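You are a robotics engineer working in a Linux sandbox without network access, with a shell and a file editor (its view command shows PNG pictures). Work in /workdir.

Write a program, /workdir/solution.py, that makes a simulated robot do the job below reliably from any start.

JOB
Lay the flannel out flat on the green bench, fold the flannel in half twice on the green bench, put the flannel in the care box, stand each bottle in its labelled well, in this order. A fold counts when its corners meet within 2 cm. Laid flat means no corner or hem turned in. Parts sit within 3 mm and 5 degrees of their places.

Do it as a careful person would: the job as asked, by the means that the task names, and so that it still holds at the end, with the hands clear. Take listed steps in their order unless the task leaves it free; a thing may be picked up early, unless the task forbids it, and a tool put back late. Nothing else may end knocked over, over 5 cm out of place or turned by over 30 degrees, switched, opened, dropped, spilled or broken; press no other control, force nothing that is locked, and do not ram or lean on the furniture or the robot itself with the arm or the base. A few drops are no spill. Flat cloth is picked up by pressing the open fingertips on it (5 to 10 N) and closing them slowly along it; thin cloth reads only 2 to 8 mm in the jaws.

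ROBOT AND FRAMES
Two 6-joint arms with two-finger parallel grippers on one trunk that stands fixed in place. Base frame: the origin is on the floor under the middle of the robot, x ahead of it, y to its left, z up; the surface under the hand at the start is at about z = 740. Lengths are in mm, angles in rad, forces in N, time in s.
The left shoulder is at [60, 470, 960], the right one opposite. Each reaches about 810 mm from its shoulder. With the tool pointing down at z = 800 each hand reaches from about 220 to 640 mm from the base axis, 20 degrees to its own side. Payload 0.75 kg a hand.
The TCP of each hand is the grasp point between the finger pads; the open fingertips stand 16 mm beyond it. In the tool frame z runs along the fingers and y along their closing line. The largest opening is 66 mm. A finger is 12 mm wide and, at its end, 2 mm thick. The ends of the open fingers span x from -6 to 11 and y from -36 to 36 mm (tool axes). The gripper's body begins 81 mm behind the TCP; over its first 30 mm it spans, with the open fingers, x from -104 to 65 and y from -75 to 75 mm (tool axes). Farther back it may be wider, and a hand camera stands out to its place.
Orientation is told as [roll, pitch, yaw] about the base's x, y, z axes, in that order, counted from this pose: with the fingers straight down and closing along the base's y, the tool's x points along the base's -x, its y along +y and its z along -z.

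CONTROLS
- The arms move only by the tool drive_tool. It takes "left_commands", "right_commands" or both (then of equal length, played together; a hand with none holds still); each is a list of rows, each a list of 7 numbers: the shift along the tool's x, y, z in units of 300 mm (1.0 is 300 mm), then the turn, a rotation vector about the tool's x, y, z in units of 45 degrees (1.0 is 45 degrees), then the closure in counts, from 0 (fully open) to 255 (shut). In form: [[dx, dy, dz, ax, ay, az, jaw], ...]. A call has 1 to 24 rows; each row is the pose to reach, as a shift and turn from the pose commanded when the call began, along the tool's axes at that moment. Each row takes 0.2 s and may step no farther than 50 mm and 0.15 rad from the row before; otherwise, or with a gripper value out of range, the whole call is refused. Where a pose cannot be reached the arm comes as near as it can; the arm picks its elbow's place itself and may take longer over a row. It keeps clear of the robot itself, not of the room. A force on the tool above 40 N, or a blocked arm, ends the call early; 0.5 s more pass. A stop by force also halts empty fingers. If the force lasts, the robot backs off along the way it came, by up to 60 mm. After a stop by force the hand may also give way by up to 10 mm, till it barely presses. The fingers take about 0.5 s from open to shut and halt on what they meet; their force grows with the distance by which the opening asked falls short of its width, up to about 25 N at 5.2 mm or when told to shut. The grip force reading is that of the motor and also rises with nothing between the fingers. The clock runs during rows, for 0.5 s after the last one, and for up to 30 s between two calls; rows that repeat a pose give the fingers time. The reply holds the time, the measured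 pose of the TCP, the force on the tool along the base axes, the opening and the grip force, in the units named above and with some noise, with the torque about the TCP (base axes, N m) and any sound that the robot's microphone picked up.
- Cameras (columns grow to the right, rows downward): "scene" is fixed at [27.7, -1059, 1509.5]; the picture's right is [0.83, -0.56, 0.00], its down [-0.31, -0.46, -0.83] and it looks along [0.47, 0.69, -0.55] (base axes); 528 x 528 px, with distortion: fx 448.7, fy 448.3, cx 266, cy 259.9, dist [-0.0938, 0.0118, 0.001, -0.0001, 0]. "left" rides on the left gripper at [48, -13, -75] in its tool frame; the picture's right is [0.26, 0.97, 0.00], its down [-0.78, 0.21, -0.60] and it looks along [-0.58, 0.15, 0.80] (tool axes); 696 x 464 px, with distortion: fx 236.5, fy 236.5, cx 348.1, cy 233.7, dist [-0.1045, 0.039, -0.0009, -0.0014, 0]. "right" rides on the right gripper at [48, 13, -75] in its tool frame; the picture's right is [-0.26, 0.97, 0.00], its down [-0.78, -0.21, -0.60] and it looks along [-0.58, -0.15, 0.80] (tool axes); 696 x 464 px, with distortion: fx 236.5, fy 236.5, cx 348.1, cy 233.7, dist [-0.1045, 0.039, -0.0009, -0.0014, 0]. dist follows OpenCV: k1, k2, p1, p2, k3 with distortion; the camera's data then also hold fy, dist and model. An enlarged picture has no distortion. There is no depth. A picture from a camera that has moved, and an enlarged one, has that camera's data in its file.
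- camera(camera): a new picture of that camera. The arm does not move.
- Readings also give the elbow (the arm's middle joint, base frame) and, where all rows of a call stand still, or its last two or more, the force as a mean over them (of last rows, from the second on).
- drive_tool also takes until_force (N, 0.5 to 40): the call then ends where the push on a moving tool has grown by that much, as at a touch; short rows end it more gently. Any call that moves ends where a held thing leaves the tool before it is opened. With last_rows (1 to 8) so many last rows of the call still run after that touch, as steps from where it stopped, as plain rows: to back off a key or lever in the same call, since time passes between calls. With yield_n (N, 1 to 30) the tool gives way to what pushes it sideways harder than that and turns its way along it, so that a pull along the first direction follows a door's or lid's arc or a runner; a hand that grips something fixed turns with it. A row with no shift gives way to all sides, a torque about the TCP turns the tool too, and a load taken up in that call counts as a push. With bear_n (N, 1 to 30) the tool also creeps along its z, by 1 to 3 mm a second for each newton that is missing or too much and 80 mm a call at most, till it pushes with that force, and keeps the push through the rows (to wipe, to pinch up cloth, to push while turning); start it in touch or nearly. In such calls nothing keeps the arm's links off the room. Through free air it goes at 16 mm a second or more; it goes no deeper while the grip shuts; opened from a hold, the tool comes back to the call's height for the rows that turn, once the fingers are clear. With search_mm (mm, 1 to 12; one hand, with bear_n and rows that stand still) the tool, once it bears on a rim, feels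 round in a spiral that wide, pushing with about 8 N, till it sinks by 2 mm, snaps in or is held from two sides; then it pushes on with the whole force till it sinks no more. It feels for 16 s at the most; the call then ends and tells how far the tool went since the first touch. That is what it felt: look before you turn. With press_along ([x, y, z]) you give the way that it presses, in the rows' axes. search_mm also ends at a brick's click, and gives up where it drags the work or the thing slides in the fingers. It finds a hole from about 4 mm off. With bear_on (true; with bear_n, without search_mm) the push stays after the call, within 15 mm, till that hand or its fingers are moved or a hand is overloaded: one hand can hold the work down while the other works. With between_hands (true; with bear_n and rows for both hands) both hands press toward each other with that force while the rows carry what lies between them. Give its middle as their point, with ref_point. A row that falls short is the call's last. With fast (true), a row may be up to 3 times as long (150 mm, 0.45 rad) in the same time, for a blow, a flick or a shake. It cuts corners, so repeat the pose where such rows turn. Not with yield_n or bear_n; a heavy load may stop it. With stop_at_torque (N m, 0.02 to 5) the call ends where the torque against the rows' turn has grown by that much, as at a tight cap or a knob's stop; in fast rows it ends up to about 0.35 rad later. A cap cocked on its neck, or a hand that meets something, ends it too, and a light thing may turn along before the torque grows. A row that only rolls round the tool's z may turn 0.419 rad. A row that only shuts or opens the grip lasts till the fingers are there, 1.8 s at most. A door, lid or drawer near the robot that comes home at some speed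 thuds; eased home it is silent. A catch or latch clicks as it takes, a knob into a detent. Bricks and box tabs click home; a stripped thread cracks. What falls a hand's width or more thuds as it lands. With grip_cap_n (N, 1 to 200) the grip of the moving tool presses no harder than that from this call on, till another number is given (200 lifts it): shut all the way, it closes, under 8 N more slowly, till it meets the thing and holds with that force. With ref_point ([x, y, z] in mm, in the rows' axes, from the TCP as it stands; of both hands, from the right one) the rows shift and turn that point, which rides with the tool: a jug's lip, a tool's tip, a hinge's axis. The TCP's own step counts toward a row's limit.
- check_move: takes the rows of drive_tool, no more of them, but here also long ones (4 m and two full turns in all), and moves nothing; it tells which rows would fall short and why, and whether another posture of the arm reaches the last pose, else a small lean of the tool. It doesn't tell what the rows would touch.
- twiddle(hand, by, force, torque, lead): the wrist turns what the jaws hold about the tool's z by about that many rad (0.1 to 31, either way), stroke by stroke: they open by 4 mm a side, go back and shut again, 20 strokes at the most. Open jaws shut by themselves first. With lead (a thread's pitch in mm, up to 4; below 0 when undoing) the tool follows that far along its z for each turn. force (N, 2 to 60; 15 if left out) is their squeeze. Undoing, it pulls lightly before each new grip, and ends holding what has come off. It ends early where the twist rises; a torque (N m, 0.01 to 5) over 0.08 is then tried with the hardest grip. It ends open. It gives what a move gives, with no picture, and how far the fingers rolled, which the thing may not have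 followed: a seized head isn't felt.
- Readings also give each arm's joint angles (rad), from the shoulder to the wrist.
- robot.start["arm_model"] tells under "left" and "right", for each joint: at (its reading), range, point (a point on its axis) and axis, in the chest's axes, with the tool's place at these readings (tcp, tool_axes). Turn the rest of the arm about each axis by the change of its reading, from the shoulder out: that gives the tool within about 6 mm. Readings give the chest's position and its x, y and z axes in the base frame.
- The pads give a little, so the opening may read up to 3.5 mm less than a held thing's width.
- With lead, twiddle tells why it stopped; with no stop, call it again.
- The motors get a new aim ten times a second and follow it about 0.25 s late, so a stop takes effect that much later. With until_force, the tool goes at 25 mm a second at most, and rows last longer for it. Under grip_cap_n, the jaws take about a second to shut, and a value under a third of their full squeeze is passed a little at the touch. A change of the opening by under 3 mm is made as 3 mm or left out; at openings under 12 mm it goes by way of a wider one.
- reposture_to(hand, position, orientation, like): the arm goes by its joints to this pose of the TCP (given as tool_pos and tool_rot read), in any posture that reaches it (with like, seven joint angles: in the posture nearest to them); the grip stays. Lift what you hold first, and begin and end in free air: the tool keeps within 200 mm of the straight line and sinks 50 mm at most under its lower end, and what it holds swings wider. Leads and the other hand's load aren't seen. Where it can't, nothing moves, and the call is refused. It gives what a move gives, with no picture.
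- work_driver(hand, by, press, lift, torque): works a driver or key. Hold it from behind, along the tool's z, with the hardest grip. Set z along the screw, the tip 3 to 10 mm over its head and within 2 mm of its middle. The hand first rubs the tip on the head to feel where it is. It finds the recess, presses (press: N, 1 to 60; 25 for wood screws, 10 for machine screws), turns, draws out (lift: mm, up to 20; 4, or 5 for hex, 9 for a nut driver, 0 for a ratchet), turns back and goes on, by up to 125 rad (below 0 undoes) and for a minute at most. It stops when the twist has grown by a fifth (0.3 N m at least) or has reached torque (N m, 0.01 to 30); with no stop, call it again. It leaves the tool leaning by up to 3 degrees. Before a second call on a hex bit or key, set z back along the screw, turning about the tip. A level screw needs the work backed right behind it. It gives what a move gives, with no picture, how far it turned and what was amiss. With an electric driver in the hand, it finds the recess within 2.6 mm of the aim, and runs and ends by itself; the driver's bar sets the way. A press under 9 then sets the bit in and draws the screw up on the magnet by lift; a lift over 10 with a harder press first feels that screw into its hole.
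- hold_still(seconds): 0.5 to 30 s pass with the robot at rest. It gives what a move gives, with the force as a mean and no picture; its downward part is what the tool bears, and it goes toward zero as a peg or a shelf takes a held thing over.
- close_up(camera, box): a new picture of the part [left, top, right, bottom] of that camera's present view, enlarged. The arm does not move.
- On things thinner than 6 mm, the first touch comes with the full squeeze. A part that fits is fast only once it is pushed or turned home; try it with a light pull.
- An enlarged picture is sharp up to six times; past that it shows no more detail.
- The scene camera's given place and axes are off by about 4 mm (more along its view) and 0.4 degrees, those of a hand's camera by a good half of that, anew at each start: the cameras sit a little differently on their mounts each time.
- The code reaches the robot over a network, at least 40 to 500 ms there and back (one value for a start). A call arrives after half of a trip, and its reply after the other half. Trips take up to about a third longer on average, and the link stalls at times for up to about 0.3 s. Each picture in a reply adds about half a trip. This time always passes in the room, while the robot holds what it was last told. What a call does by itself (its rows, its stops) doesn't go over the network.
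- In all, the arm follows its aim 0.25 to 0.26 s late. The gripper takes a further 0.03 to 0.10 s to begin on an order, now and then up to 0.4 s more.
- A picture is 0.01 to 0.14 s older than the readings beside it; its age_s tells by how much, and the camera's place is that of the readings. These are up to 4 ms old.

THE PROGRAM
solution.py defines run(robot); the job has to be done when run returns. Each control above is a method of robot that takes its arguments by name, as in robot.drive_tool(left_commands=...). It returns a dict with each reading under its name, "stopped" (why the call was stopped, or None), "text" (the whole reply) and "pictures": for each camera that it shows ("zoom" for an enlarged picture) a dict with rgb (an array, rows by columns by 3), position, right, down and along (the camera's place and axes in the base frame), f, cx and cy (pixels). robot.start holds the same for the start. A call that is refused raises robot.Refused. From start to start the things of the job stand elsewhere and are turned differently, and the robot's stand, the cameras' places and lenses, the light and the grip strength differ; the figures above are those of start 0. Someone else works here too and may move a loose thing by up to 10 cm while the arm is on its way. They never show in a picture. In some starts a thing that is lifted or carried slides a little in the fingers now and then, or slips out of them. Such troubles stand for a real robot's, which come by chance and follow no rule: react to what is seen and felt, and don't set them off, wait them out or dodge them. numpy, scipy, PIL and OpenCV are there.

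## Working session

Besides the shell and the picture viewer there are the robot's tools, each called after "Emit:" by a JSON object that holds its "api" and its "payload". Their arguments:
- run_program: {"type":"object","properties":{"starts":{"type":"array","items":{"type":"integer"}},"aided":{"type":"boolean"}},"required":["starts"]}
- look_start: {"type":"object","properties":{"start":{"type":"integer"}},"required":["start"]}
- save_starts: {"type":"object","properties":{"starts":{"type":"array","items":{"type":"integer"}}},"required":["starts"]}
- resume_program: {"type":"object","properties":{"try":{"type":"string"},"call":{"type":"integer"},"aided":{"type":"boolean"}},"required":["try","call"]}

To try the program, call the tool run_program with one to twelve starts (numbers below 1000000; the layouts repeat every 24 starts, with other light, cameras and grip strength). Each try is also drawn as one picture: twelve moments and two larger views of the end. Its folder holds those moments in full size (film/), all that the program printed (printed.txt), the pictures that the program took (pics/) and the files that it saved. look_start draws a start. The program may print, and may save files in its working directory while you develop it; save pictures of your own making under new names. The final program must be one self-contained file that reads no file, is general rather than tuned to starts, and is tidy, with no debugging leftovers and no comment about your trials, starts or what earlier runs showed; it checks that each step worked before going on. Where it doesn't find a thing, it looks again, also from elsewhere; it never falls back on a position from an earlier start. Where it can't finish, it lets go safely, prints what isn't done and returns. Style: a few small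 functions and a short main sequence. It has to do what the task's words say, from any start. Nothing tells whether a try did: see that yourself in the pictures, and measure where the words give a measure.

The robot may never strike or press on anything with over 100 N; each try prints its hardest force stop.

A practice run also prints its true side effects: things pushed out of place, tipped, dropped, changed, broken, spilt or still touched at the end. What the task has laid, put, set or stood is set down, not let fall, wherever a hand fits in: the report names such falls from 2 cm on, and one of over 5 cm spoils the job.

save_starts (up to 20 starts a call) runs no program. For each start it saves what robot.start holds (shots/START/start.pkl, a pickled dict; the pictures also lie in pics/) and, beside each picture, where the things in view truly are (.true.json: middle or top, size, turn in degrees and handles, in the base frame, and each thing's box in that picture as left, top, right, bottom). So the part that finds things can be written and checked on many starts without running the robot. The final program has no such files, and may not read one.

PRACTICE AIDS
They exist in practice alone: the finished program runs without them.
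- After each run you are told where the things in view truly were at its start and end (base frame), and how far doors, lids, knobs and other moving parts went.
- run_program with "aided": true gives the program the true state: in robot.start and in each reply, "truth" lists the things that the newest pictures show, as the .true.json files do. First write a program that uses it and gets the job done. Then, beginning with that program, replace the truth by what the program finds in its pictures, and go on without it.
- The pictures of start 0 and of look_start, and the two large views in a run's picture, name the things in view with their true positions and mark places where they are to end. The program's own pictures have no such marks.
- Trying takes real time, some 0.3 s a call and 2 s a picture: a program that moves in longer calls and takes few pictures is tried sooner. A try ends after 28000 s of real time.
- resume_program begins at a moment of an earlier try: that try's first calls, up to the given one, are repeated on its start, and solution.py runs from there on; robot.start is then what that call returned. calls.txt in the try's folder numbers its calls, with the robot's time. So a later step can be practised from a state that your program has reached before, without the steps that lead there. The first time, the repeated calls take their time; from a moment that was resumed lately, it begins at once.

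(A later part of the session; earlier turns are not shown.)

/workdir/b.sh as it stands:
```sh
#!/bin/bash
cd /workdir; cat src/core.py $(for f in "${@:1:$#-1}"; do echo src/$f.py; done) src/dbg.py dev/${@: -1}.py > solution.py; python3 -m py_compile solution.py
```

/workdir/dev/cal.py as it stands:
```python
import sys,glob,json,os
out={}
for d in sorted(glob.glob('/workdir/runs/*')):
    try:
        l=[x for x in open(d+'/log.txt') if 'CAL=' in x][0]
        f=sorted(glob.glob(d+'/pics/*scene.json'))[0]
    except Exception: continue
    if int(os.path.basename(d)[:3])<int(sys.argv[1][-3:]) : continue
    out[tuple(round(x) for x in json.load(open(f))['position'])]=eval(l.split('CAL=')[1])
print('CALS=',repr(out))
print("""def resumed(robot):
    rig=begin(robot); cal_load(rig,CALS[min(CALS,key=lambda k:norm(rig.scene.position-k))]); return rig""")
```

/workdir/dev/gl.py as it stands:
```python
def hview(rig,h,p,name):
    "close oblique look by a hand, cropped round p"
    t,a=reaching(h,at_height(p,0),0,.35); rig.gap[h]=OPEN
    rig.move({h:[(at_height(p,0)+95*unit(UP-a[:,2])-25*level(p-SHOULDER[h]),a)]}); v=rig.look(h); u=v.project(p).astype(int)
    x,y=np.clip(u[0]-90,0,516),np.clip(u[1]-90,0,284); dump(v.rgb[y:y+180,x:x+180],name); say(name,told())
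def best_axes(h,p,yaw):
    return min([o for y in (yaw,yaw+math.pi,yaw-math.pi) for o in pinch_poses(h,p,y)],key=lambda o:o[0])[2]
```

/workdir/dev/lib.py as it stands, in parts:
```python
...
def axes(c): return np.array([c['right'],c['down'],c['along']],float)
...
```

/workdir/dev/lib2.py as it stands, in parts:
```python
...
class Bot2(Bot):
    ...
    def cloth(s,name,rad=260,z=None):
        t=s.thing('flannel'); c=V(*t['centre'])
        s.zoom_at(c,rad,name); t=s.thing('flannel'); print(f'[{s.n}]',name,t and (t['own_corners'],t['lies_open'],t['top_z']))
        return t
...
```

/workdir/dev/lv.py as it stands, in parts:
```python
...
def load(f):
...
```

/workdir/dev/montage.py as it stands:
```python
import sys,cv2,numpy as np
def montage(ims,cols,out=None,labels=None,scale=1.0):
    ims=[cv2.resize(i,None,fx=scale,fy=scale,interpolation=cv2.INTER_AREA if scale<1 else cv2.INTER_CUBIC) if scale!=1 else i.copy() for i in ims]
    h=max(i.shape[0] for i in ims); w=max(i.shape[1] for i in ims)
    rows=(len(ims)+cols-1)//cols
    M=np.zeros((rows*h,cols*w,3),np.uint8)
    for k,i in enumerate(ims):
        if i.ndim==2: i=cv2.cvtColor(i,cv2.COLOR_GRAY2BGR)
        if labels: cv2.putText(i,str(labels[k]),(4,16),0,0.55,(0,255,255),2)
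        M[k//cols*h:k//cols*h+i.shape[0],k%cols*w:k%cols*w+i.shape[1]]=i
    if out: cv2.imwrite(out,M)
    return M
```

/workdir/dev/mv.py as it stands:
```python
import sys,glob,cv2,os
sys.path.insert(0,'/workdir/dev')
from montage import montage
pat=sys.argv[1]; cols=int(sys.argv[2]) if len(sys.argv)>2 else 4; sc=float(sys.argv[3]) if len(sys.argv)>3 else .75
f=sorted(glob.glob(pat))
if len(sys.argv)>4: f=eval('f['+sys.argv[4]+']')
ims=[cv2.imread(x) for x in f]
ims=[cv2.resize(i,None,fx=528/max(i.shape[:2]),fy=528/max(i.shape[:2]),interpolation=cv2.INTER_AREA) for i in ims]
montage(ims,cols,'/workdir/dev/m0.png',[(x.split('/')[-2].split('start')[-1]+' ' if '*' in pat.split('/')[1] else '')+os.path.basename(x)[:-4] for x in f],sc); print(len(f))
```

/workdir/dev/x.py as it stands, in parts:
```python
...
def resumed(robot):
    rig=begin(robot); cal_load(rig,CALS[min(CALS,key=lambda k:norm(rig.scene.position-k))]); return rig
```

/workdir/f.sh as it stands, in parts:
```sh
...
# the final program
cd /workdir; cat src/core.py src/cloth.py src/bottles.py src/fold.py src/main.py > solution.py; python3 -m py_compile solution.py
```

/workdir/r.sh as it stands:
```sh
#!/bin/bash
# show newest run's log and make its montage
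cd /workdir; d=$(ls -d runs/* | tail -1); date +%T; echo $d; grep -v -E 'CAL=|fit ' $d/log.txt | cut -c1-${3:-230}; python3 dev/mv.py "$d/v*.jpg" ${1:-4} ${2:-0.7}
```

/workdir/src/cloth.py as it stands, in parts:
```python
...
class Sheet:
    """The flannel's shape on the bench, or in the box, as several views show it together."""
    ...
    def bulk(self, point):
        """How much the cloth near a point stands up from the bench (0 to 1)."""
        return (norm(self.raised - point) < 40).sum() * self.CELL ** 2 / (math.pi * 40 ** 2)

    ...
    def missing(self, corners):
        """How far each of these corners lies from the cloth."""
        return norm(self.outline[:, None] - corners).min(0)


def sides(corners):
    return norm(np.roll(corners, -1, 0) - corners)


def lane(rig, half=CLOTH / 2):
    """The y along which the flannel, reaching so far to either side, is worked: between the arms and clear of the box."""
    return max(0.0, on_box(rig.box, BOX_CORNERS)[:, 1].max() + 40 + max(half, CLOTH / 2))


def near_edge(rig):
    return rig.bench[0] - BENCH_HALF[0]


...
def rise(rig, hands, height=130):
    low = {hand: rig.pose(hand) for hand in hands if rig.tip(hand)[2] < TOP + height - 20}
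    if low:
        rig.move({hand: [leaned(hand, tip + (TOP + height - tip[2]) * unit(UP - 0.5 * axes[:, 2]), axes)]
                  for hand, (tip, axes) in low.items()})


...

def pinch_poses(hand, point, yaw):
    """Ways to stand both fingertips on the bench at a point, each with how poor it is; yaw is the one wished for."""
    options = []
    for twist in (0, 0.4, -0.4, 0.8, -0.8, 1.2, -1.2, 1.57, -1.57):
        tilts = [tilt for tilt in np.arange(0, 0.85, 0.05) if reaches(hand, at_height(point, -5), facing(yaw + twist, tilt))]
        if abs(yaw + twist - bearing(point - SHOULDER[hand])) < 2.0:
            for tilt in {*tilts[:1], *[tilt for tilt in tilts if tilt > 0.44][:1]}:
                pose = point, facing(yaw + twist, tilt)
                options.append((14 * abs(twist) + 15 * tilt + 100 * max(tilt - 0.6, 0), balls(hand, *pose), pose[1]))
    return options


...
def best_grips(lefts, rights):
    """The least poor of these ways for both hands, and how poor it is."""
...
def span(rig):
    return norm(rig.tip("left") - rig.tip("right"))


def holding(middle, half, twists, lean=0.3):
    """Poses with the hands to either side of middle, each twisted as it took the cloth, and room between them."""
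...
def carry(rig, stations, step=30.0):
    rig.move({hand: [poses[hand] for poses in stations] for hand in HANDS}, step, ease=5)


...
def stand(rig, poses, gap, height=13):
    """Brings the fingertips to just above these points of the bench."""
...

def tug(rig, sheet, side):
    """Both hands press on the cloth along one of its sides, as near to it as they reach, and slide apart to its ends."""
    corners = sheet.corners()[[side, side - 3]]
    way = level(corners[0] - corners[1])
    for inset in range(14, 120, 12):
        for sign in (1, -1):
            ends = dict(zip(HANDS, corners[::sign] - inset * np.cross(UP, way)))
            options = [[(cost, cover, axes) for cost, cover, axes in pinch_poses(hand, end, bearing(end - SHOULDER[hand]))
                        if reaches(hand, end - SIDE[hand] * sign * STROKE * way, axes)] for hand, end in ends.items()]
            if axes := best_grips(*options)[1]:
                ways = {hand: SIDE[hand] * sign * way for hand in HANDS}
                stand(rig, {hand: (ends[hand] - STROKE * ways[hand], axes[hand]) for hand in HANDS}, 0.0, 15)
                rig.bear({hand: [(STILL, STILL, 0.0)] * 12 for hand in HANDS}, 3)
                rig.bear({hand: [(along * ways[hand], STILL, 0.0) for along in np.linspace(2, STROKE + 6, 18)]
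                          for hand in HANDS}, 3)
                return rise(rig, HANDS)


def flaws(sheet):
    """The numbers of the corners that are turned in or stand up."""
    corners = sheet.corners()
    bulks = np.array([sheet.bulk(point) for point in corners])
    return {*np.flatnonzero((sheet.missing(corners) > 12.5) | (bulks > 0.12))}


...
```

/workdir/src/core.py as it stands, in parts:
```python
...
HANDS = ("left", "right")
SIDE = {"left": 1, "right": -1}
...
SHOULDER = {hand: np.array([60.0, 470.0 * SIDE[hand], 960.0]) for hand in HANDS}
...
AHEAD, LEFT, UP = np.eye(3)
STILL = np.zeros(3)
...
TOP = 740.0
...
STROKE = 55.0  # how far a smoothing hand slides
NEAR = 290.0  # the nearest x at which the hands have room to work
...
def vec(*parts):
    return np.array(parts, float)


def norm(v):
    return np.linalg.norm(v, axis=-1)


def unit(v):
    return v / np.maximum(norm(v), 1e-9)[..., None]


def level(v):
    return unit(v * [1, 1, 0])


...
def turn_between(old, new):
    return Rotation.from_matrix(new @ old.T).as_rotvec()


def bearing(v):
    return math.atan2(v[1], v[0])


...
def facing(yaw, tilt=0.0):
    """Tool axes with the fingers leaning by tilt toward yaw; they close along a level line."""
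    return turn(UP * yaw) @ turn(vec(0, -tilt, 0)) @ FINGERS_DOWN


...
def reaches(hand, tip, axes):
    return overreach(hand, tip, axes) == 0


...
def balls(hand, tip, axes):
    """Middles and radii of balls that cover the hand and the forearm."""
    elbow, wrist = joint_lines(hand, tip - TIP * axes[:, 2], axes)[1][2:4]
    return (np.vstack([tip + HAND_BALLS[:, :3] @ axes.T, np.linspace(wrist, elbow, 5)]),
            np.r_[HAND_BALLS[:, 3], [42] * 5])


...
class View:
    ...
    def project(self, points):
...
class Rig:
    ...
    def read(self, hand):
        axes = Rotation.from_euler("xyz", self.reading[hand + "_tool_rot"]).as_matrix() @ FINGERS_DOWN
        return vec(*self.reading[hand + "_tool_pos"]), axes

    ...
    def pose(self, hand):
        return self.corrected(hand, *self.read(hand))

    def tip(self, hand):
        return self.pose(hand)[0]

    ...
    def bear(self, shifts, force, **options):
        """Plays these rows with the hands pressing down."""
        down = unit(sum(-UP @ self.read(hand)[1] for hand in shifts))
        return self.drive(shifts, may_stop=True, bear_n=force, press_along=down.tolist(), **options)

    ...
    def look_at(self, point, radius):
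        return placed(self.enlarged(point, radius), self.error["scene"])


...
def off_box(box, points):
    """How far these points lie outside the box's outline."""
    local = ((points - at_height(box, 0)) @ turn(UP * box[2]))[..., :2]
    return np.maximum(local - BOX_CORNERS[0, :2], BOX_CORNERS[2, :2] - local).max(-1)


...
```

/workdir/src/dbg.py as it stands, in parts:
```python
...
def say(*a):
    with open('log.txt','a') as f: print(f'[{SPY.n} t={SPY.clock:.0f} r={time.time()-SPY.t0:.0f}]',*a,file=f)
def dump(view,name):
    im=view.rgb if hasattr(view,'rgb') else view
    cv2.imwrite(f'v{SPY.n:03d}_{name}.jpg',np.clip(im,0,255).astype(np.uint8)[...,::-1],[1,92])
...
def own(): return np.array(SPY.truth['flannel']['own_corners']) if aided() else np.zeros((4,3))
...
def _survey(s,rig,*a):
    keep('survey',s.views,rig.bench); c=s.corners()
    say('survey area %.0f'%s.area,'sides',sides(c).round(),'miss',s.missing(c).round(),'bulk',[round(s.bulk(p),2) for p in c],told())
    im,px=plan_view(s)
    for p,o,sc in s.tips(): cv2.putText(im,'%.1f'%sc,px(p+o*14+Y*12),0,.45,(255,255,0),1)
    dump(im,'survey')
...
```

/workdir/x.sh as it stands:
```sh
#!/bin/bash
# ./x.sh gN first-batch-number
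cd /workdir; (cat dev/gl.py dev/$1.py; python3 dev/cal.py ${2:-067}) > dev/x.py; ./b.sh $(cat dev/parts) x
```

```bash
cd /workdir; python3 - <<'E'
p='src/cloth.py'; s=open(p).read()
a=s.index('def tug('); b=s.index('def flaws(')
s=s[:a]+'''def tug(rig, sheet, side):
    """Both hands press on the cloth along one of its sides, as near to it as they reach, and slide apart to its ends."""
    corners = sheet.corners()[[side, side - 3]]
    inward = np.cross(UP, level(corners[1] - corners[0]))
    for inset in range(14, 120, 12):
        for ends in (corners + inset * inward, corners[::-1] + inset * inward):
            ways = {hand: SIDE[hand] * level(ends[0] - ends[1]) for hand in HANDS}
            starts = {hand: end - STROKE * ways[hand] for hand, end in zip(HANDS, ends)}
            options = [[option for option in pinch_poses(hand, starts[hand], bearing(end - SHOULDER[hand]), 0.05)
                        if reaches(hand, end - 12 * ways[hand], option[2])] for hand, end in zip(HANDS, ends)]
            if axes := best_grips(*options)[1]:
                stand(rig, {hand: (starts[hand], axes[hand]) for hand in HANDS}, 0.0, 15)
                rig.bear({hand: [(STILL, STILL, 0.0)] * 12 for hand in HANDS}, 3)
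                rig.bear({hand: [(along * ways[hand], STILL, 0.0) for along in np.linspace(2, STROKE + 6, 18)]
                          for hand in HANDS}, 3)
                return rise(rig, HANDS)


'''+s[b:]
s=s.replace('''def pinch_poses(hand, point, yaw):
    """Ways to stand both fingertips on the bench at a point, each with how poor it is; yaw is the one wished for."""''','''def pinch_poses(hand, point, yaw, also=None):
    """Ways to stand both fingertips on the bench at a point, each with how poor it is; yaw is the one wished for."""''')
open(p,'w').write(s)
E
grep -n "for tilt in {" src/cloth.py
```

```text
198:            for tilt in {*tilts[:1], *[tilt for tilt in tilts if tilt > 0.44][:1]}:
```

```bash
cd /workdir; python3 - <<'E'
p='src/cloth.py'; s=open(p).read()
s=s.replace('def pinch_poses(hand, point, yaw, also=None):','def pinch_poses(hand, point, yaw):')
a=s.index('def tug('); b=s.index('def flaws(')
s=s[:a]+'''def stroke_poses(hand, end, way):
    """Ways to slide the fingertips along the bench to a point, as pinch_poses() gives them."""
    start = end - STROKE * way
    farthest = max(start, end - 12 * way, key=lambda point: norm(point - SHOULDER[hand]))
    return [(cost, balls(hand, start, axes), (start, axes))
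            for cost, _, axes in pinch_poses(hand, farthest, bearing(farthest - SHOULDER[hand]))]


def tug(rig, sheet, side):
    """Both hands press on the cloth along one of its sides, as near to it as they reach, and slide apart to its ends."""
    corners = sheet.corners()[[side, side - 3]]
    inward = np.cross(UP, level(corners[1] - corners[0]))
    for inset in range(14, 120, 12):
        for left, right in (corners + inset * inward, corners[::-1] + inset * inward):
            way = level(left - right)
            if poses := best_grips(stroke_poses("left", left, way), stroke_poses("right", right, -way))[1]:
                stand(rig, poses, 0.0, 15)
                rig.bear({hand: [(STILL, STILL, 0.0)] * 12 for hand in HANDS}, 3)
                rig.bear({hand: [(SIDE[hand] * along * way, STILL, 0.0) for along in np.linspace(2, STROKE + 6, 18)]
                          for hand in HANDS}, 3)
                return rise(rig, HANDS)


'''+s[b:]
open(p,'w').write(s)
E
./x.sh g48 094
```

```text
(no output)
```

Emit:
{"api": "resume_program", "payload": {"try": "094_start68", "call": 161, "aided": true}}

```text
start 68: the program ran to its end; ended at 284 s after 54 calls; force stops 0; side effects: none; picture: runs/096_start68/film.png
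truly, at the start (base frame, mm): flannel middle [374.0, 155.0, 759.0], its own corners [[452.0, 127.0, 741.0], [391.0, 50.0, 742.0], [314.0, 143.0, 741.0], [475.0, 264.0, 748.0]], 30% lying open; green bench top [498.0, -80.0, 740.0], turned -90.0 degrees; care box top [368.0, -344.0, 744.0], turned -90.0 degrees; polish bottle middle [747.0, -300.0, 791.0], turned -159.0 degrees; oil bottle middle [559.0, -325.0, 785.0], turned -60.0 degrees; saddle middle [408.0, -880.0, 747.0], turned -95.0 degrees; height wheel middle [363.0, -945.0, 744.0], turned -90.0 degrees; saddle middle [458.0, -880.0, 747.0], turned -91.0 degrees; saddle middle [508.0, -880.0, 747.0], turned -87.0 degrees; tailpiece middle [473.0, -935.0, 747.0], turned -92.0 degrees
truly, at the end (base frame, mm): flannel middle [406.0, -1.0, 742.0], its own corners [[561.0, 134.0, 748.0], [549.0, -155.0, 741.0], [246.0, -139.0, 743.0], [258.0, 152.0, 741.0]], 95% lying open; green bench top [498.0, -80.0, 740.0], turned -90.0 degrees; care box top [368.0, -344.0, 744.0], turned -90.0 degrees; polish bottle middle [555.0, -439.0, 791.0], turned -117.0 degrees; oil bottle middle [559.0, -325.0, 785.0], turned -60.0 degrees; care box middle [368.0, -370.0, 756.0], turned -90.0 degrees
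```

```bash
cd /workdir; ./r.sh 3 0.9 200 | sed -E 's/\[\[.*\]\]//'
```

```text
00:24:58
runs/096_start68
[5 t=214 r=3] survey area 85905 sides [295. 291. 293. 287.] miss [3. 4. 4. 3.] bulk [0.01, 0.02, 0.02, 0.02]  open 0.93 top 752.0
[5 t=214 r=4] right/far/left/near [276. 296. 275. 292.] diag [399. 407.] z [1. 1. 1. 1.]
[5 t=214 r=4] stand [('left', array([ 329., -116.]), 0.5), ('right', array([ 513., -132.]), 0.2)]
[16 t=231 r=21] survey area 85662 sides [294. 286. 293. 288.] miss [3. 1. 1. 3.] bulk [0.0, 0.0, 0.01, 0.03]  open 0.93 top 756.0
[16 t=231 r=21] 0 right/far/left/near [302. 291. 277. 293.] diag [403. 420.] z [1. 1. 1. 1.]
[16 t=231 r=21] stand [('left', array([517., 110.]), 0.35), ('right', array([335., 135.]), 0.7)]
[28 t=248 r=38] survey area 86324 sides [298. 289. 293. 286.] miss [2. 2. 4. 4.] bulk [0.01, 0.0, 0.01, 0.01]  open 0.94 top 756.0
[28 t=248 r=38] 2 right/far/left/near [305. 292. 281. 295.] diag [403. 426.] z [1. 1. 1. 1.]
[28 t=248 r=38] stand [('left', array([537.,  83.]), 0.3), ('right', array([526., -95.]), 0.45)]
[42 t=268 r=60] survey area 87806 sides [306. 296. 293. 286.] miss [2. 4. 3. 4.] bulk [0.01, 0.0, 0.1, 0.02]  open 0.96 top 757.0
[42 t=268 r=60] 1 right/far/left/near [303. 290. 295. 295.] diag [409. 426.] z [1. 1. 2. 1.]
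[42 t=268 r=60] stand [('left', array([274., 110.]), 0.0), ('right', array([259., -66.]), 0.45)]
[54 t=284 r=78] survey area 87516 sides [304. 288. 301. 282.] miss [2. 2. 4. 1.] bulk [0.0, 0.0, 0.08, 0.02]  open 0.95 top 758.0
[54 t=284 r=78] 3 right/far/left/near [303. 289. 304. 291.] diag [417. 423.] z [3. 1. 8. 1.]
5
```

View /workdir/dev/m0.png

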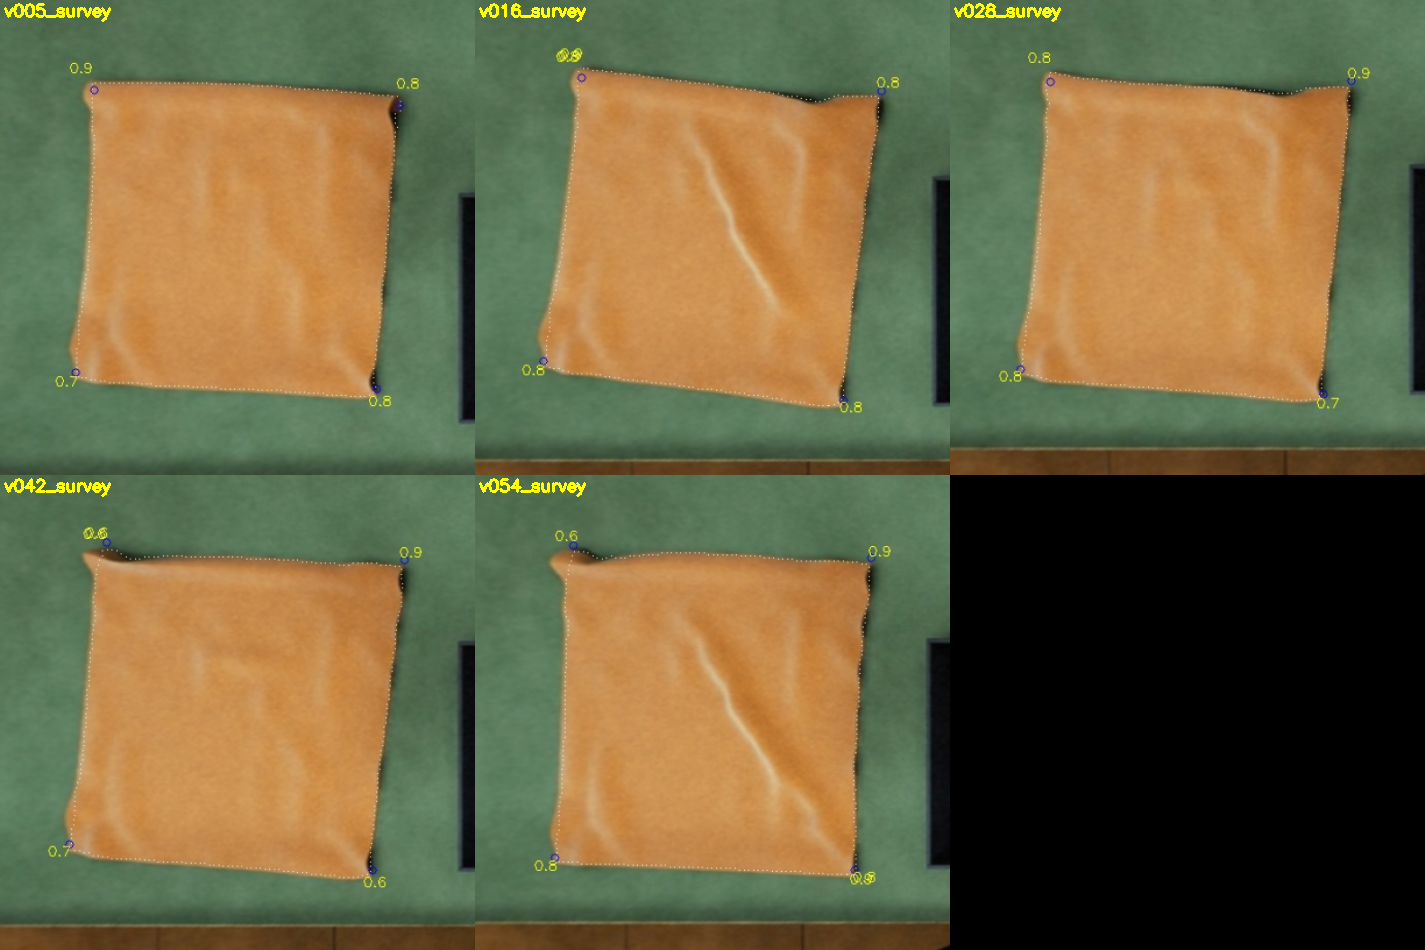

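```bash
cd /workdir; cat > dev/q.py <<'E'
import sys,glob,re,ast,numpy as np
for d in sorted(sum((glob.glob(f'/workdir/runs/{b}_*') for b in sys.argv[1:]),[])):
    o=[]
    for l in open(d+'/log.txt'):
        m=re.search(r'survey area (\d+) sides \[(.*?)\] miss \[(.*?)\] bulk .*? (\[\[.*\]\]) open ([\d.]+)',l)
        if m:
            if float(m[5])<.85: o.append('_'); continue
            c=np.array(ast.literal_eval(m[4]))[:,:2]; s=np.linalg.norm(np.roll(c,-1,0)-c,axis=1)
            nom=np.array([292,313]*2) if abs(s-[292,313]*2).sum()<abs(s-[313,292]*2).sum() and 0 else None
            o.append((c,s))
        elif re.search(r'\] lay',l): o.append('F' if 'flip' in l else 'L')
        elif '] mend' in l: o.append('m')
        elif '] tug' in l: o.append('T')
        elif '] FLAT' in l: o.append('FLAT')
        elif 'put_down' in l: o.append('!')
    S=np.array([x[1] for x in o if isinstance(x,tuple)])
    if not len(S): continue
    nom=np.array([292,313]*2 if S[:,1::2].max()>S[:,0::2].max() else [313,292]*2)
    out=[]
    for x in o:
        if isinstance(x,tuple):
            c,s=x; k=(nom-s).argmax(); e=c[(k+1)%4]-c[k]; mid=(c[k]+c[(k+1)%4])/2-c.mean(0)
            w=('f' if mid[0]>0 else 'n') if abs(e[1])>abs(e[0]) else ('l' if mid[1]>0 else 'r')
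            out.append(f"{(nom-s).max():.0f}{w}")
        else: out.append(x)
    print(d[-11:],re.sub(r'^(_ |L )*','',' '.join(out)))
E
python3 dev/q.py 082 087 094
```

```text
082_start28 29n L 29r F _ _ L 36f L 19f L 17f L 20f L 17f L 16r F 81l L
082_start29 9r L 4r FLAT _ _
082_start30 31r L 6r FLAT _ _ !
082_start31 17l m 12r FLAT !
082_start33 10n L 14l L 12l FLAT _ _ !
082_start34 13l L 7l L 6n FLAT _ _
082_start35 14r FLAT !
082_start36 36r m m 38r L 34r m 37r F _ m _ L 11r FLAT !
082_start37 71r L 20r m 13f FLAT !
082_start40 14l FLAT !
082_start41 5r FLAT _ _
082_start42 6r FLAT !
087_start30 37n m 16f L 15f FLAT
087_start31 40l L 15r L 4f FLAT
087_start33 2l FLAT
087_start35 128f L 59r m m 15r L 9r FLAT
087_start36 16r m 19f L ! 19r m m 21r F _ m _ L 18n m 6n FLAT !
087_start37 50f L 76f L 66f L 61f L 51f L 60f L 53f L 49f L 48f L 41f F _ m _ L
087_start38 22n L 15n L 15l L 26l L 15l m 14l L 50n F
087_start39 25f m 14f FLAT
087_start40 33r L
087_start43 47r m 42r L 25l L 2r m 6n L 17r L 2n m 7n L 36f F 72r m 72r L 9f m 7r FLAT
087_start45 24r m 26f L 24f m 27f F 85l m _ L 44n m 13n FLAT
094_start49 42n m 26n FLAT ! _ L _ L 69n L 32n m 32n 69r L 39f F 41f m 41f L 29r m 19r L 17r m 17r L
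094_start51 19r m 19r L 44n m m m 32r L 39r F _ m _ L 46n m m m 28f FLAT ! _ L _ L 41r L 36r L
094_start55 5r FLAT
094_start56 45n L 55f m m 41f L 2l FLAT ! _ L _ _ L _ L _ L 99r L 53f L
094_start58 39n L 36f m m 25f L 10f FLAT
094_start62 44f m 48f L 40r m m 27n L 49f m 36f F 63r L 20l m 7l L 15r m m ! 9f m 10f L 3f m 7f L 6l m 9l F _ L 26f L
094_start63 10l L 48l m 32l FLAT
094_start65 12n FLAT
094_start66 92r L 80r L 34r _ L 84f _ L 97f L 39f _ L 61f L 54f _ L 83f L 84f _ L ! 91f L 59f _ L
094_start68 38l L 34r L 40r L 45l L 33l L 39r L 37r L 35r L 33r L 29r L 14r FLAT ! _ L _ !
094_start70 12r FLAT
```

```bash
cd /workdir; cat > dev/g49.py <<'E'
def zs(tag,rig):
    v=rig.look_at(vec(560,0,860),260); dump(v,tag); say(tag,own().round().tolist(),rig.tip('left'),rig.tip('right'))
def run(robot):
    rig=resumed(robot); rig.gap={h:0.0 for h in HANDS}
    twists={h:turn_between(facing(0),facing(bearing(-rig.pose(h)[1][:,0])))[2] for h in HANDS}; say(twists)
    half, near = (span(rig) / 2 - 2) * LEFT, max(NEAR, near_edge(rig) + 25)
    start, end = near + 375, near
    def station(share, height, lean=0.3):
        return holding(vec(start + share * (end - start), lane(rig, half[1] + 5), TOP + height), half, twists, lean)
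    zs('high',rig)
    carry(rig, [station(0, 320)], 25); zs('start',rig)
    carry(rig, [station(0.1, 297)], 25); zs('a',rig)
    carry(rig, [station(0.2, 275)], 25); zs('b',rig)
    carry(rig, [station(0.3, 240)], 25); zs('c',rig)
    carry(rig, [station(0.62, 125)], 25); zs('d',rig)
E
./x.sh g49 094
```

```text
(no output)
```

Emit:
{"api": "resume_program", "payload": {"try": "094_start68", "call": 153, "aided": true}}

```text
start 68: the program ran to its end; ended at 207 s after 12 calls; force stops 0; side effects: ck flannel is still touched; picture: runs/097_start68/film.png
truly, at the start (base frame, mm): flannel middle [374.0, 155.0, 759.0], its own corners [[452.0, 127.0, 741.0], [391.0, 50.0, 742.0], [314.0, 143.0, 741.0], [475.0, 264.0, 748.0]], 30% lying open; green bench top [498.0, -80.0, 740.0], turned -90.0 degrees; care box top [368.0, -344.0, 744.0], turned -90.0 degrees; polish bottle middle [747.0, -300.0, 791.0], turned -159.0 degrees; oil bottle middle [559.0, -325.0, 785.0], turned -60.0 degrees; saddle middle [408.0, -880.0, 747.0], turned -95.0 degrees; height wheel middle [363.0, -945.0, 744.0], turned -90.0 degrees; saddle middle [458.0, -880.0, 747.0], turned -91.0 degrees; saddle middle [508.0, -880.0, 747.0], turned -87.0 degrees; tailpiece middle [473.0, -935.0, 747.0], turned -92.0 degrees
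truly, at the end (base frame, mm): flannel middle [523.0, 10.0, 770.0], its own corners [[634.0, 157.0, 741.0], [617.0, -134.0, 744.0], [428.0, -138.0, 851.0], [428.0, 121.0, 839.0]], 69% lying open; green bench top [498.0, -80.0, 740.0], turned -90.0 degrees; care box top [368.0, -344.0, 744.0], turned -90.0 degrees; polish bottle middle [555.0, -439.0, 791.0], turned -117.0 degrees; oil bottle middle [559.0, -325.0, 785.0], turned -60.0 degrees; care box middle [368.0, -370.0, 756.0], turned -90.0 degrees
```

```bash
cd /workdir; ./r.sh 3 0.9 250
```

```text
00:30:33
runs/097_start68
[1 t=195 r=1] {'left': -0.025816378495669808, 'right': 1.1929553599592115}
[2 t=195 r=2] high [[500.0, 147.0, 765.0], [447.0, -126.0, 769.0], [473.0, -143.0, 1044.0], [464.0, 116.0, 1036.0]] [ 465.6  113.5 1052.4] [ 476.  -123.5 1050.9]
[4 t=198 r=7] start [[690.0, 151.0, 793.0], [642.0, -123.0, 800.0], [664.0, -135.0, 1056.0], [672.0, 117.0, 1053.0]] [ 662.5  120.5 1071.3] [ 661.  -119.6 1071.3]
[6 t=200 r=10] a [[642.0, 153.0, 759.0], [605.0, -120.0, 764.0], [633.0, -136.0, 1026.0], [637.0, 117.0, 1021.0]] [ 630.8  118.2 1039.4] [ 631.5 -119.4 1038.9]
[8 t=202 r=13] b [[634.0, 157.0, 741.0], [616.0, -133.0, 746.0], [591.0, -133.0, 1000.0], [593.0, 118.0, 991.0]] [ 590.7  117.1 1009.5] [ 592.3 -115.3 1010.3]
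[10 t=204 r=17] c [[634.0, 157.0, 741.0], [617.0, -133.0, 748.0], [550.0, -136.0, 980.0], [552.0, 118.0, 970.0]] [552.3 116.4 987.4] [ 552.3 -117.5  986.7]
[12 t=207 r=23] d [[634.0, 157.0, 741.0], [617.0, -134.0, 744.0], [428.0, -138.0, 851.0], [428.0, 121.0, 839.0]] [431.8 118.8 854. ] [ 430.  -118.3  853.7]
6
```

View /workdir/dev/m0.png

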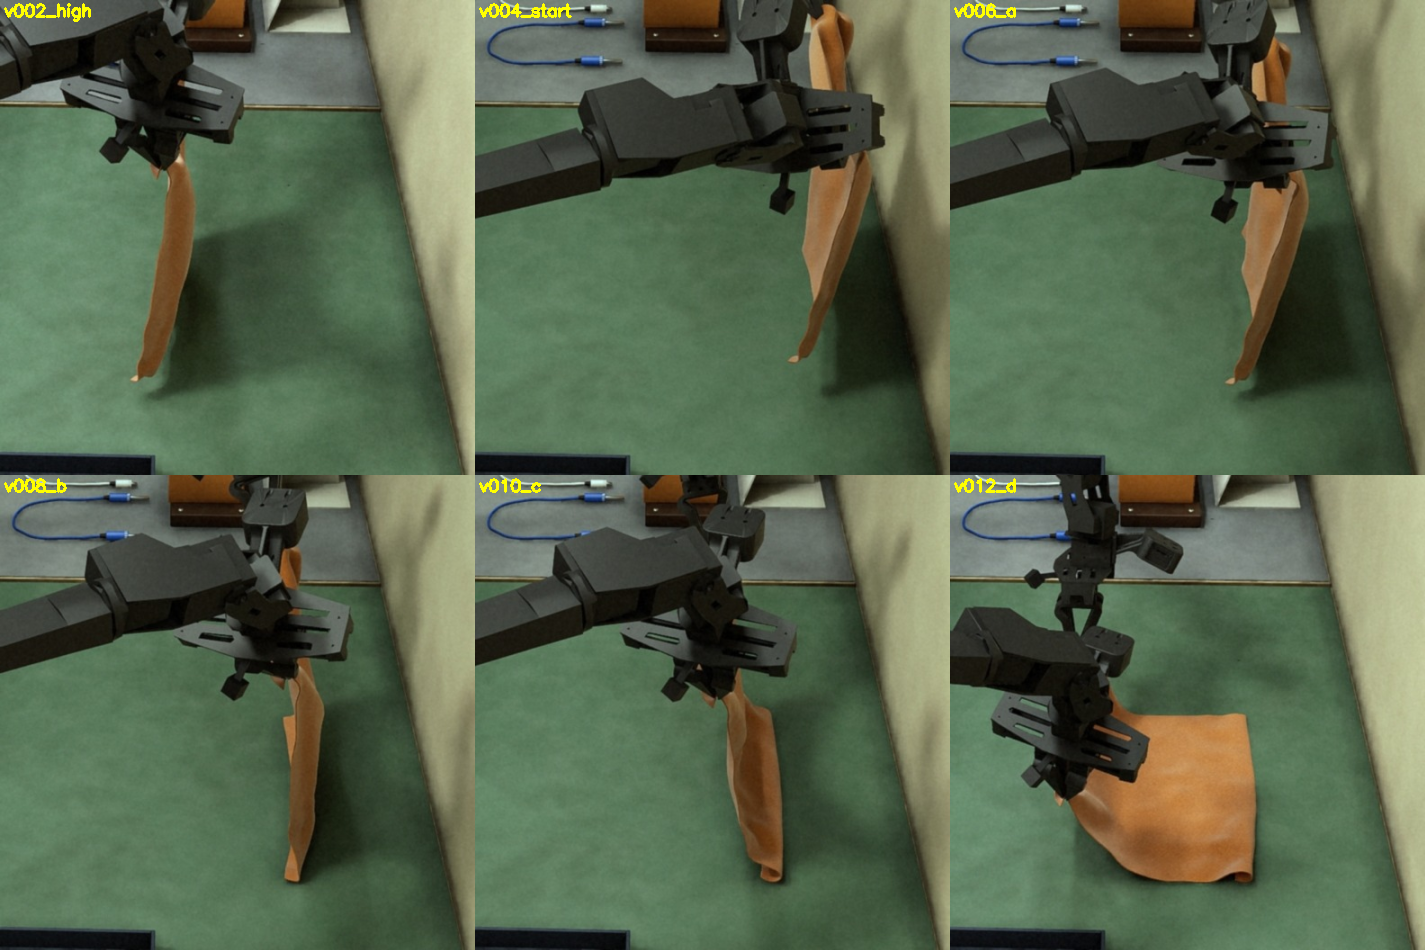

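```bash
cd /workdir; cat > dev/fa.py <<'E'
exec(open('/workdir/dev/lv.py').read())
rows=[]
for f in sorted(sum((glob.glob(f'/workdir/runs/{b}_*/k*_survey.pkl') for b in sys.argv[1:]),[])):
    rig,views,truth=load(f); t=truth.get('flannel')
    if not t or t['lies_open']<.88: continue
    try: s=Sheet(rig,views)
    except Trouble: continue
    c=s.corners(); o=np.array(t['own_corners']); o=o[[norm((o-p)[:,:2]).argmin() for p in c]]
    rows.append(dict(f=f,c=c,o=o,miss=s.missing(c),bulk=np.array([s.bulk(p) for p in c]),area=s.area,open=t['lies_open'],top=t['top_z'],room=off_box(rig.box,c).min(),tips=s.outline[norm(s.outline[:,None]-c).argmin(0)]))
pickle.dump(rows,open('/workdir/dev/fa.pkl','wb')); print(len(rows))
E
time python3 dev/fa.py 082 087 094; cat > dev/fb.py <<'E'
exec(open('/workdir/dev/lv.py').read())
rows=pickle.load(open('/workdir/dev/fa.pkl','rb')); out=[]
for r in rows:
    ts=sides(r['o']*[1,1,0]); s=sides(r['c'])
    nom=vec(292,313,292,313) if s[1::2].sum()>s[::2].sum() else vec(313,292,313,292)
    out.append(((nom-ts).max(),r['f'].split('start')[1][:-11],(nom-s).round().astype(int).tolist(),r['miss'].round().astype(int).tolist(),(r['bulk']*100).round().astype(int).tolist(),int(r['area']/100),r['top']-740,norm((r['o']-r['c'])[:,:2]).round().astype(int).tolist()))
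for x in sorted(out):
    if x[0]<33: print('%.0f'%x[0],*x[1:])
E
python3 dev/fb.py
```

```text
159
2 43/k207 [5, 1, 0, -2] [3, 6, 2, 22] [0, 0, 0, 1] 909 8.0 [5, 2, 7, 3]
2 43/k276 [4, 0, 0, -4] [8, 4, 1, 23] [0, 0, 0, 0] 915 10.0 [9, 9, 8, 4]
2 56/k256 [-1, 1, 2, -5] [2, 4, 2, 6] [0, 0, 1, 0] 926 10.0 [5, 2, 6, 6]
2 33/k190 [-5, -1, 5, 1] [3, 6, 2, 1] [7, 3, 2, 1] 920 8.0 [5, 10, 5, 7]
3 62/k446 [3, -3, -4, 0] [2, 7, 8, 3] [0, 4, 17, 0] 928 16.0 [7, 8, 11, 6]
4 29/k195 [4, -1, 3, -4] [7, 3, 3, 1] [0, 0, 0, 0] 917 9.0 [11, 5, 5, 6]
4 31/k332 [3, 0, -2, 0] [2, 5, 5, 5] [1, 2, 5, 0] 921 10.0 [8, 4, 7, 10]
5 41/k174 [2, 4, 0, -5] [2, 8, 4, 5] [0, 0, 0, 0] 917 12.0 [5, 8, 7, 5]
5 55/k180 [5, 0, 2, -3] [1, 3, 3, 5] [1, 0, 1, 0] 919 8.0 [6, 6, 5, 8]
6 42/k203 [3, 3, 0, 2] [4, 3, 2, 1] [2, 0, 0, 0] 910 10.0 [6, 7, 5, 4]
6 34/k227 [4, 4, 0, -3] [9, 2, 2, 3] [0, 1, 0, 0] 913 10.0 [9, 8, 7, 8]
6 30/k169 [6, -2, -5, -3] [2, 4, 9, 5] [0, 0, 6, 0] 923 10.0 [4, 4, 11, 8]
6 43/k220 [5, 0, 2, 1] [4, 6, 2, 22] [0, 0, 0, 0] 904 8.0 [5, 2, 7, 1]
6 62/k494 [-6, -2, 0, -4] [3, 7, 7, 5] [0, 5, 16, 2] 936 15.0 [6, 8, 10, 5]
6 36/k321 [3, -4, -5, 4] [5, 7, 7, 4] [2, 2, 3, 0] 920 12.0 [4, 6, 8, 2]
7 62/k353 [-5, -1, 8, -2] [2, 7, 9, 5] [2, 5, 18, 4] 919 16.0 [3, 7, 11, 12]
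7 43/k377 [9, 2, 1, -4] [3, 3, 3, 7] [0, 0, 4, 0] 907 14.0 [4, 6, 6, 4]
7 43/k285 [4, -1, 0, -3] [8, 4, 1, 23] [0, 0, 0, 0] 911 10.0 [9, 9, 7, 5]
7 34/k204 [1, 3, 13, -3] [4, 3, 1, 3] [0, 0, 0, 0] 900 9.0 [11, 7, 6, 11]
7 62/k459 [4, 3, -3, 0] [2, 7, 7, 4] [0, 4, 16, 1] 915 15.0 [7, 8, 11, 5]
9 29/k169 [15, 1, 0, -2] [8, 4, 3, 1] [0, 0, 0, 2] 901 10.0 [15, 5, 5, 6]
9 62/k408 [-1, 3, 1, 1] [2, 9, 9, 1] [1, 5, 20, 0] 914 16.0 [2, 10, 11, 8]
9 62/k503 [-7, 1, 3, -3] [3, 7, 6, 5] [0, 5, 17, 2] 928 15.0 [6, 9, 10, 5]
9 43/k367 [10, -2, 1, -4] [3, 3, 11, 5] [1, 0, 16, 0] 907 25.0 [4, 7, 9, 2]
9 35/k230 [6, 2, 7, 0] [7, 3, 2, 6] [1, 0, 1, 0] 897 12.0 [7, 5, 4, 5]
10 58/k198 [3, 1, -1, 1] [3, 6, 9, 2] [1, 0, 4, 0] 914 12.0 [3, 3, 11, 1]
10 63/k182 [7, 1, 7, 7] [4, 4, 7, 2] [2, 0, 0, 2] 888 12.0 [2, 1, 3, 4]
10 62/k421 [0, 4, 1, 0] [2, 9, 6, 1] [1, 5, 17, 0] 913 16.0 [2, 9, 11, 8]
10 33/k224 [11, -4, -1, 1] [7, 2, 7, 2] [2, 1, 2, 3] 907 10.0 [17, 5, 11, 6]
11 36/k311 [6, -5, 3, 2] [6, 3, 6, 1] [2, 0, 4, 0] 913 12.0 [3, 3, 7, 5]
12 33/k273 [10, -4, -1, 3] [1, 2, 8, 8] [2, 1, 3, 5] 904 16.0 [6, 6, 13, 2]
12 65/k167 [3, -1, 3, 4] [2, 6, 3, 6] [3, 1, 0, 3] 907 9.0 [6, 12, 9, 11]
12 70/k139 [1, 0, 5, 1] [9, 4, 7, 2] [1, 1, 0, 0] 910 14.0 [8, 5, 8, 15]
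12 31/k178 [8, -1, 2, 7] [2, 7, 6, 8] [0, 0, 0, 0] 894 12.0 [5, 6, 8, 12]
13 34/k180 [8, 3, 9, 2] [8, 3, 3, 5] [0, 0, 0, 0] 887 9.0 [9, 8, 7, 2]
13 45/k278 [-2, -8, 10, 8] [4, 5, 11, 4] [0, 2, 3, 2] 906 13.0 [16, 7, 3, 1]
13 37/k203 [8, 7, 2, -5] [9, 6, 3, 7] [0, 1, 0, 3] 898 12.0 [11, 12, 12, 15]
14 35/k251 [6, 4, -1, 5] [6, 10, 3, 4] [0, 1, 0, 0] 896 13.0 [7, 5, 1, 2]
14 39/k247 [4, 6, 0, -1] [4, 7, 2, 1] [1, 4, 0, 1] 909 14.0 [5, 9, 3, 6]
14 40/k175 [1, -1, 1, 1] [2, 4, 8, 4] [0, 2, 2, 1] 916 14.0 [6, 5, 5, 8]
14 38/k386 [-2, -3, 18, 3] [6, 3, 8, 4] [3, 1, 4, 11] 892 13.0 [8, 5, 14, 3]
14 68/k410 [11, 4, 9, -1] [6, 6, 2, 1] [0, 10, 0, 1] 885 17.0 [6, 2, 5, 3]
14 33/k249 [10, 1, 1, 7] [6, 2, 7, 7] [0, 1, 2, 4] 888 14.0 [12, 7, 11, 5]
15 38/k277 [-6, 0, 20, 6] [5, 3, 7, 5] [0, 1, 1, 6] 885 15.0 [7, 4, 9, 17]
15 30/k281 [-1, 1, 3, 1] [1, 11, 10, 5] [0, 2, 5, 0] 911 15.0 [5, 12, 20, 11]
15 35/k202 [5, 4, 6, 1] [18, 3, 3, 10] [0, 1, 0, 3] 888 13.0 [9, 2, 1, 13]
15 38/k377 [1, -3, 15, 3] [4, 3, 8, 6] [3, 1, 4, 13] 897 13.0 [7, 7, 14, 7]
15 62/k377 [-1, -1, 2, -1] [13, 7, 8, 1] [2, 5, 18, 0] 922 16.0 [11, 8, 11, 11]
15 31/k308 [18, -2, 0, -3] [3, 4, 7, 8] [0, 2, 4, 0] 893 16.0 [7, 7, 10, 14]
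15 38/k313 [-3, 1, 21, 2] [6, 2, 6, 2] [0, 2, 2, 4] 891 15.0 [4, 5, 8, 14]
16 30/k251 [0, -3, 0, 13] [2, 13, 11, 4] [0, 3, 5, 0] 900 15.0 [6, 14, 20, 9]
16 36/k196 [-3, 3, 3, -5] [2, 15, 3, 9] [2, 1, 1, 0] 921 11.0 [1, 24, 5, 4]
16 28/k414 [17, 18, -6, 2] [2, 6, 4, 1] [3, 2, 17, 0] 869 18.0 [7, 5, 11, 9]
17 43/k250 [27, 3, 11, -2] [4, 4, 1, 4] [0, 0, 0, 0] 864 16.0 [4, 14, 13, 4]
17 28/k345 [9, 22, -3, -2] [7, 4, 4, 2] [4, 2, 6, 0] 878 15.0 [13, 5, 11, 9]
17 28/k391 [9, 24, -5, -1] [5, 5, 3, 1] [5, 3, 7, 0] 875 15.0 [11, 5, 14, 10]
17 49/k514 [3, 1, -1, -4] [6, 20, 8, 5] [0, 18, 2, 3] 916 25.0 [9, 24, 7, 4]
17 49/k505 [2, -3, -1, -2] [5, 21, 8, 4] [0, 17, 1, 2] 921 24.0 [8, 26, 7, 4]
17 31/k168 [9, -1, 1, 9] [2, 7, 6, 14] [0, 0, 1, 0] 889 12.0 [5, 6, 9, 20]
18 36/k312 [3, -4, -4, 4] [18, 7, 7, 3] [4, 2, 3, 0] 913 20.0 [14, 6, 7, 2]
19 28/k322 [8, 24, -6, -3] [6, 6, 3, 3] [3, 2, 7, 0] 880 15.0 [14, 5, 12, 11]
19 51/k132 [0, 0, 0, 1] [1, 13, 2, 3] [1, 0, 2, 0] 918 10.0 [3, 24, 2, 2]
19 51/k143 [2, 1, 0, 1] [2, 13, 2, 3] [1, 0, 1, 0] 914 10.0 [3, 23, 2, 2]
19 36/k223 [2, 1, 0, 1] [11, 15, 5, 14] [5, 3, 1, 0] 907 15.0 [5, 25, 6, 15]
19 49/k482 [4, 3, -4, -4] [6, 18, 6, 8] [2, 17, 2, 4] 916 24.0 [6, 23, 7, 7]
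19 36/k205 [-1, 5, 2, -5] [4, 15, 5, 8] [2, 2, 1, 0] 916 12.0 [1, 26, 5, 3]
20 62/k340 [-4, -4, 6, -1] [2, 7, 24, 4] [2, 5, 21, 4] 920 25.0 [3, 7, 29, 12]
20 68/k260 [0, 20, 5, 21] [2, 4, 3, 2] [0, 11, 1, 2] 858 16.0 [4, 1, 5, 2]
20 28/k368 [12, 24, -4, -2] [5, 5, 4, 1] [5, 2, 7, 0] 870 15.0 [7, 5, 13, 10]
20 37/k194 [9, 6, 2, -4] [8, 17, 3, 8] [0, 9, 0, 3] 889 16.0 [11, 11, 11, 15]
21 36/k238 [2, 4, 3, 0] [12, 16, 5, 7] [5, 3, 0, 0] 901 11.0 [6, 25, 6, 2]
22 38/k237 [-8, -3, 28, 25] [9, 5, 9, 11] [2, 1, 1, 8] 851 20.0 [15, 4, 10, 13]
22 68/k311 [2, 20, 0, 23] [2, 6, 2, 2] [0, 0, 2, 0] 857 14.0 [1, 13, 5, 4]
24 45/k164 [1, 3, 9, -3] [3, 15, 2, 11] [0, 1, 0, 2] 897 16.0 [10, 28, 7, 18]
24 45/k199 [2, 5, 16, -5] [2, 13, 2, 6] [0, 2, 0, 3] 886 18.0 [8, 26, 6, 6]
24 68/k238 [-2, 19, 27, 16] [2, 6, 4, 2] [0, 0, 4, 2] 833 16.0 [4, 8, 7, 4]
25 39/k238 [3, 1, 0, 0] [3, 18, 2, 1] [0, 11, 0, 1] 913 24.0 [4, 29, 2, 5]
25 58/k176 [16, 8, 0, 1] [9, 12, 10, 9] [1, 1, 2, 0] 875 16.0 [5, 14, 9, 9]
25 43/k184 [-2, -3, 20, 3] [9, 6, 1, 9] [0, 0, 0, 0] 893 21.0 [11, 4, 8, 15]
26 49/k164 [2, -2, 1, 8] [12, 3, 11, 7] [1, 0, 4, 1] 899 11.0 [14, 4, 8, 4]
26 62/k552 [2, -1, 33, 0] [6, 9, 4, 6] [0, 2, 2, 4] 870 16.0 [6, 11, 30, 4]
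26 45/k176 [2, 8, 8, -4] [5, 13, 3, 11] [0, 3, 0, 3] 890 16.0 [11, 26, 6, 18]
26 38/k350 [-13, 0, 35, -2] [13, 3, 5, 4] [0, 2, 2, 21] 877 22.0 [12, 4, 8, 30]
27 62/k245 [4, 0, -3, 9] [9, 18, 5, 15] [3, 20, 1, 6] 895 24.0 [17, 23, 8, 12]
27 45/k208 [4, 8, 14, -5] [1, 13, 3, 6] [0, 3, 0, 3] 881 18.0 [8, 26, 5, 7]
28 51/k293 [6, 2, 2, 0] [7, 9, 10, 3] [2, 4, 8, 1] 897 13.0 [2, 19, 11, 5]
29 28/k249 [4, 25, -3, 29] [1, 13, 8, 6] [0, 17, 1, 0] 838 23.0 [25, 27, 7, 12]
29 49/k472 [0, -1, -2, -3] [5, 23, 6, 8] [2, 8, 1, 3] 925 12.0 [5, 44, 6, 7]
29 28/k226 [7, -9, -3, 26] [4, 17, 9, 6] [2, 14, 1, 6] 881 18.0 [8, 6, 10, 19]
30 68/k289 [9, 24, 1, 22] [5, 6, 1, 2] [0, 1, 8, 3] 842 20.0 [6, 7, 13, 6]
31 30/k146 [18, -2, -6, 5] [9, 4, 12, 2] [0, 0, 6, 0] 894 21.0 [9, 6, 13, 6]
31 68/k387 [22, 22, -15, 18] [5, 7, 2, 1] [0, 2, 0, 0] 857 18.0 [6, 21, 6, 4]
31 68/k336 [9, 26, 12, 20] [6, 1, 1, 6] [0, 0, 5, 1] 829 15.0 [6, 3, 20, 7]
32 49/k356 [0, -5, 4, 2] [25, 7, 8, 7] [4, 1, 2, 2] 911 12.0 [39, 11, 18, 3]
32 49/k365 [2, -4, 3, 4] [22, 6, 7, 7] [2, 1, 2, 2] 908 10.0 [37, 10, 18, 4]
32 63/k217 [2, 0, 10, 3] [7, 8, 1, 10] [1, 0, 0, 1] 889 12.0 [7, 8, 4, 26]
32 51/k191 [9, -5, -5, 8] [18, 16, 3, 4] [5, 0, 1, 0] 901 17.0 [18, 25, 3, 3]
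33 68/k359 [20, 1, 16, -2] [5, 1, 2, 2] [0, 0, 3, 0] 872 15.0 [5, 9, 16, 3]
real	0m31.769s
user	0m28.690s
sys	0m3.512s
```

```bash
cd /workdir; cat > dev/fc.py <<'E'
exec(open('/workdir/dev/lv.py').read())
rows={r['f'].split('start')[1][:-11]:r for r in pickle.load(open('/workdir/dev/fa.pkl','rb'))}
out=[]
for key in sys.argv[1:]:
    r=rows[key]; run=os.path.dirname(r['f']); rig,views,truth=load(r['f']); line=[]
    v=views[-1]
    for k in range(4):
        u=v.project(r['c'][k]+18*unit(r['c'].mean(0)-r['c'][k])); h=48*v.focal[0]/norm(v.position-r['c'][k])
        M=np.array([[100/h,0,100-u[0]*100/h],[0,100/h,100-u[1]*100/h]])
        im=cv2.warpAffine(np.clip(v.rgb*.95,0,255).astype(np.uint8),M,(200,200),flags=cv2.INTER_CUBIC)
        p=M@np.r_[v.project(r['o'][k]),1]; cv2.circle(im,tuple(p.astype(int)),2,(0,0,255),-1)
        cv2.putText(im,f"{key} {'NR FR FL NL'.split()[k]} z{r['o'][k][2]-740:.0f} m{r['miss'][k]:.0f}",(2,12),0,.42,(255,255,0)); line.append(im)
    out.append(np.hstack(line))
if len(out)%2: out.append(out[0]*0)
cv2.imwrite('/workdir/dev/m0.png',np.vstack([np.hstack(out[k:k+2]) for k in range(0,len(out),2)])[...,::-1])
E
python3 dev/fc.py 70/k139 65/k167 58/k198 63/k217 49/k164 51/k293 39/k247 30/k281 40/k175 62/k446
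```

```text
(no output)
```

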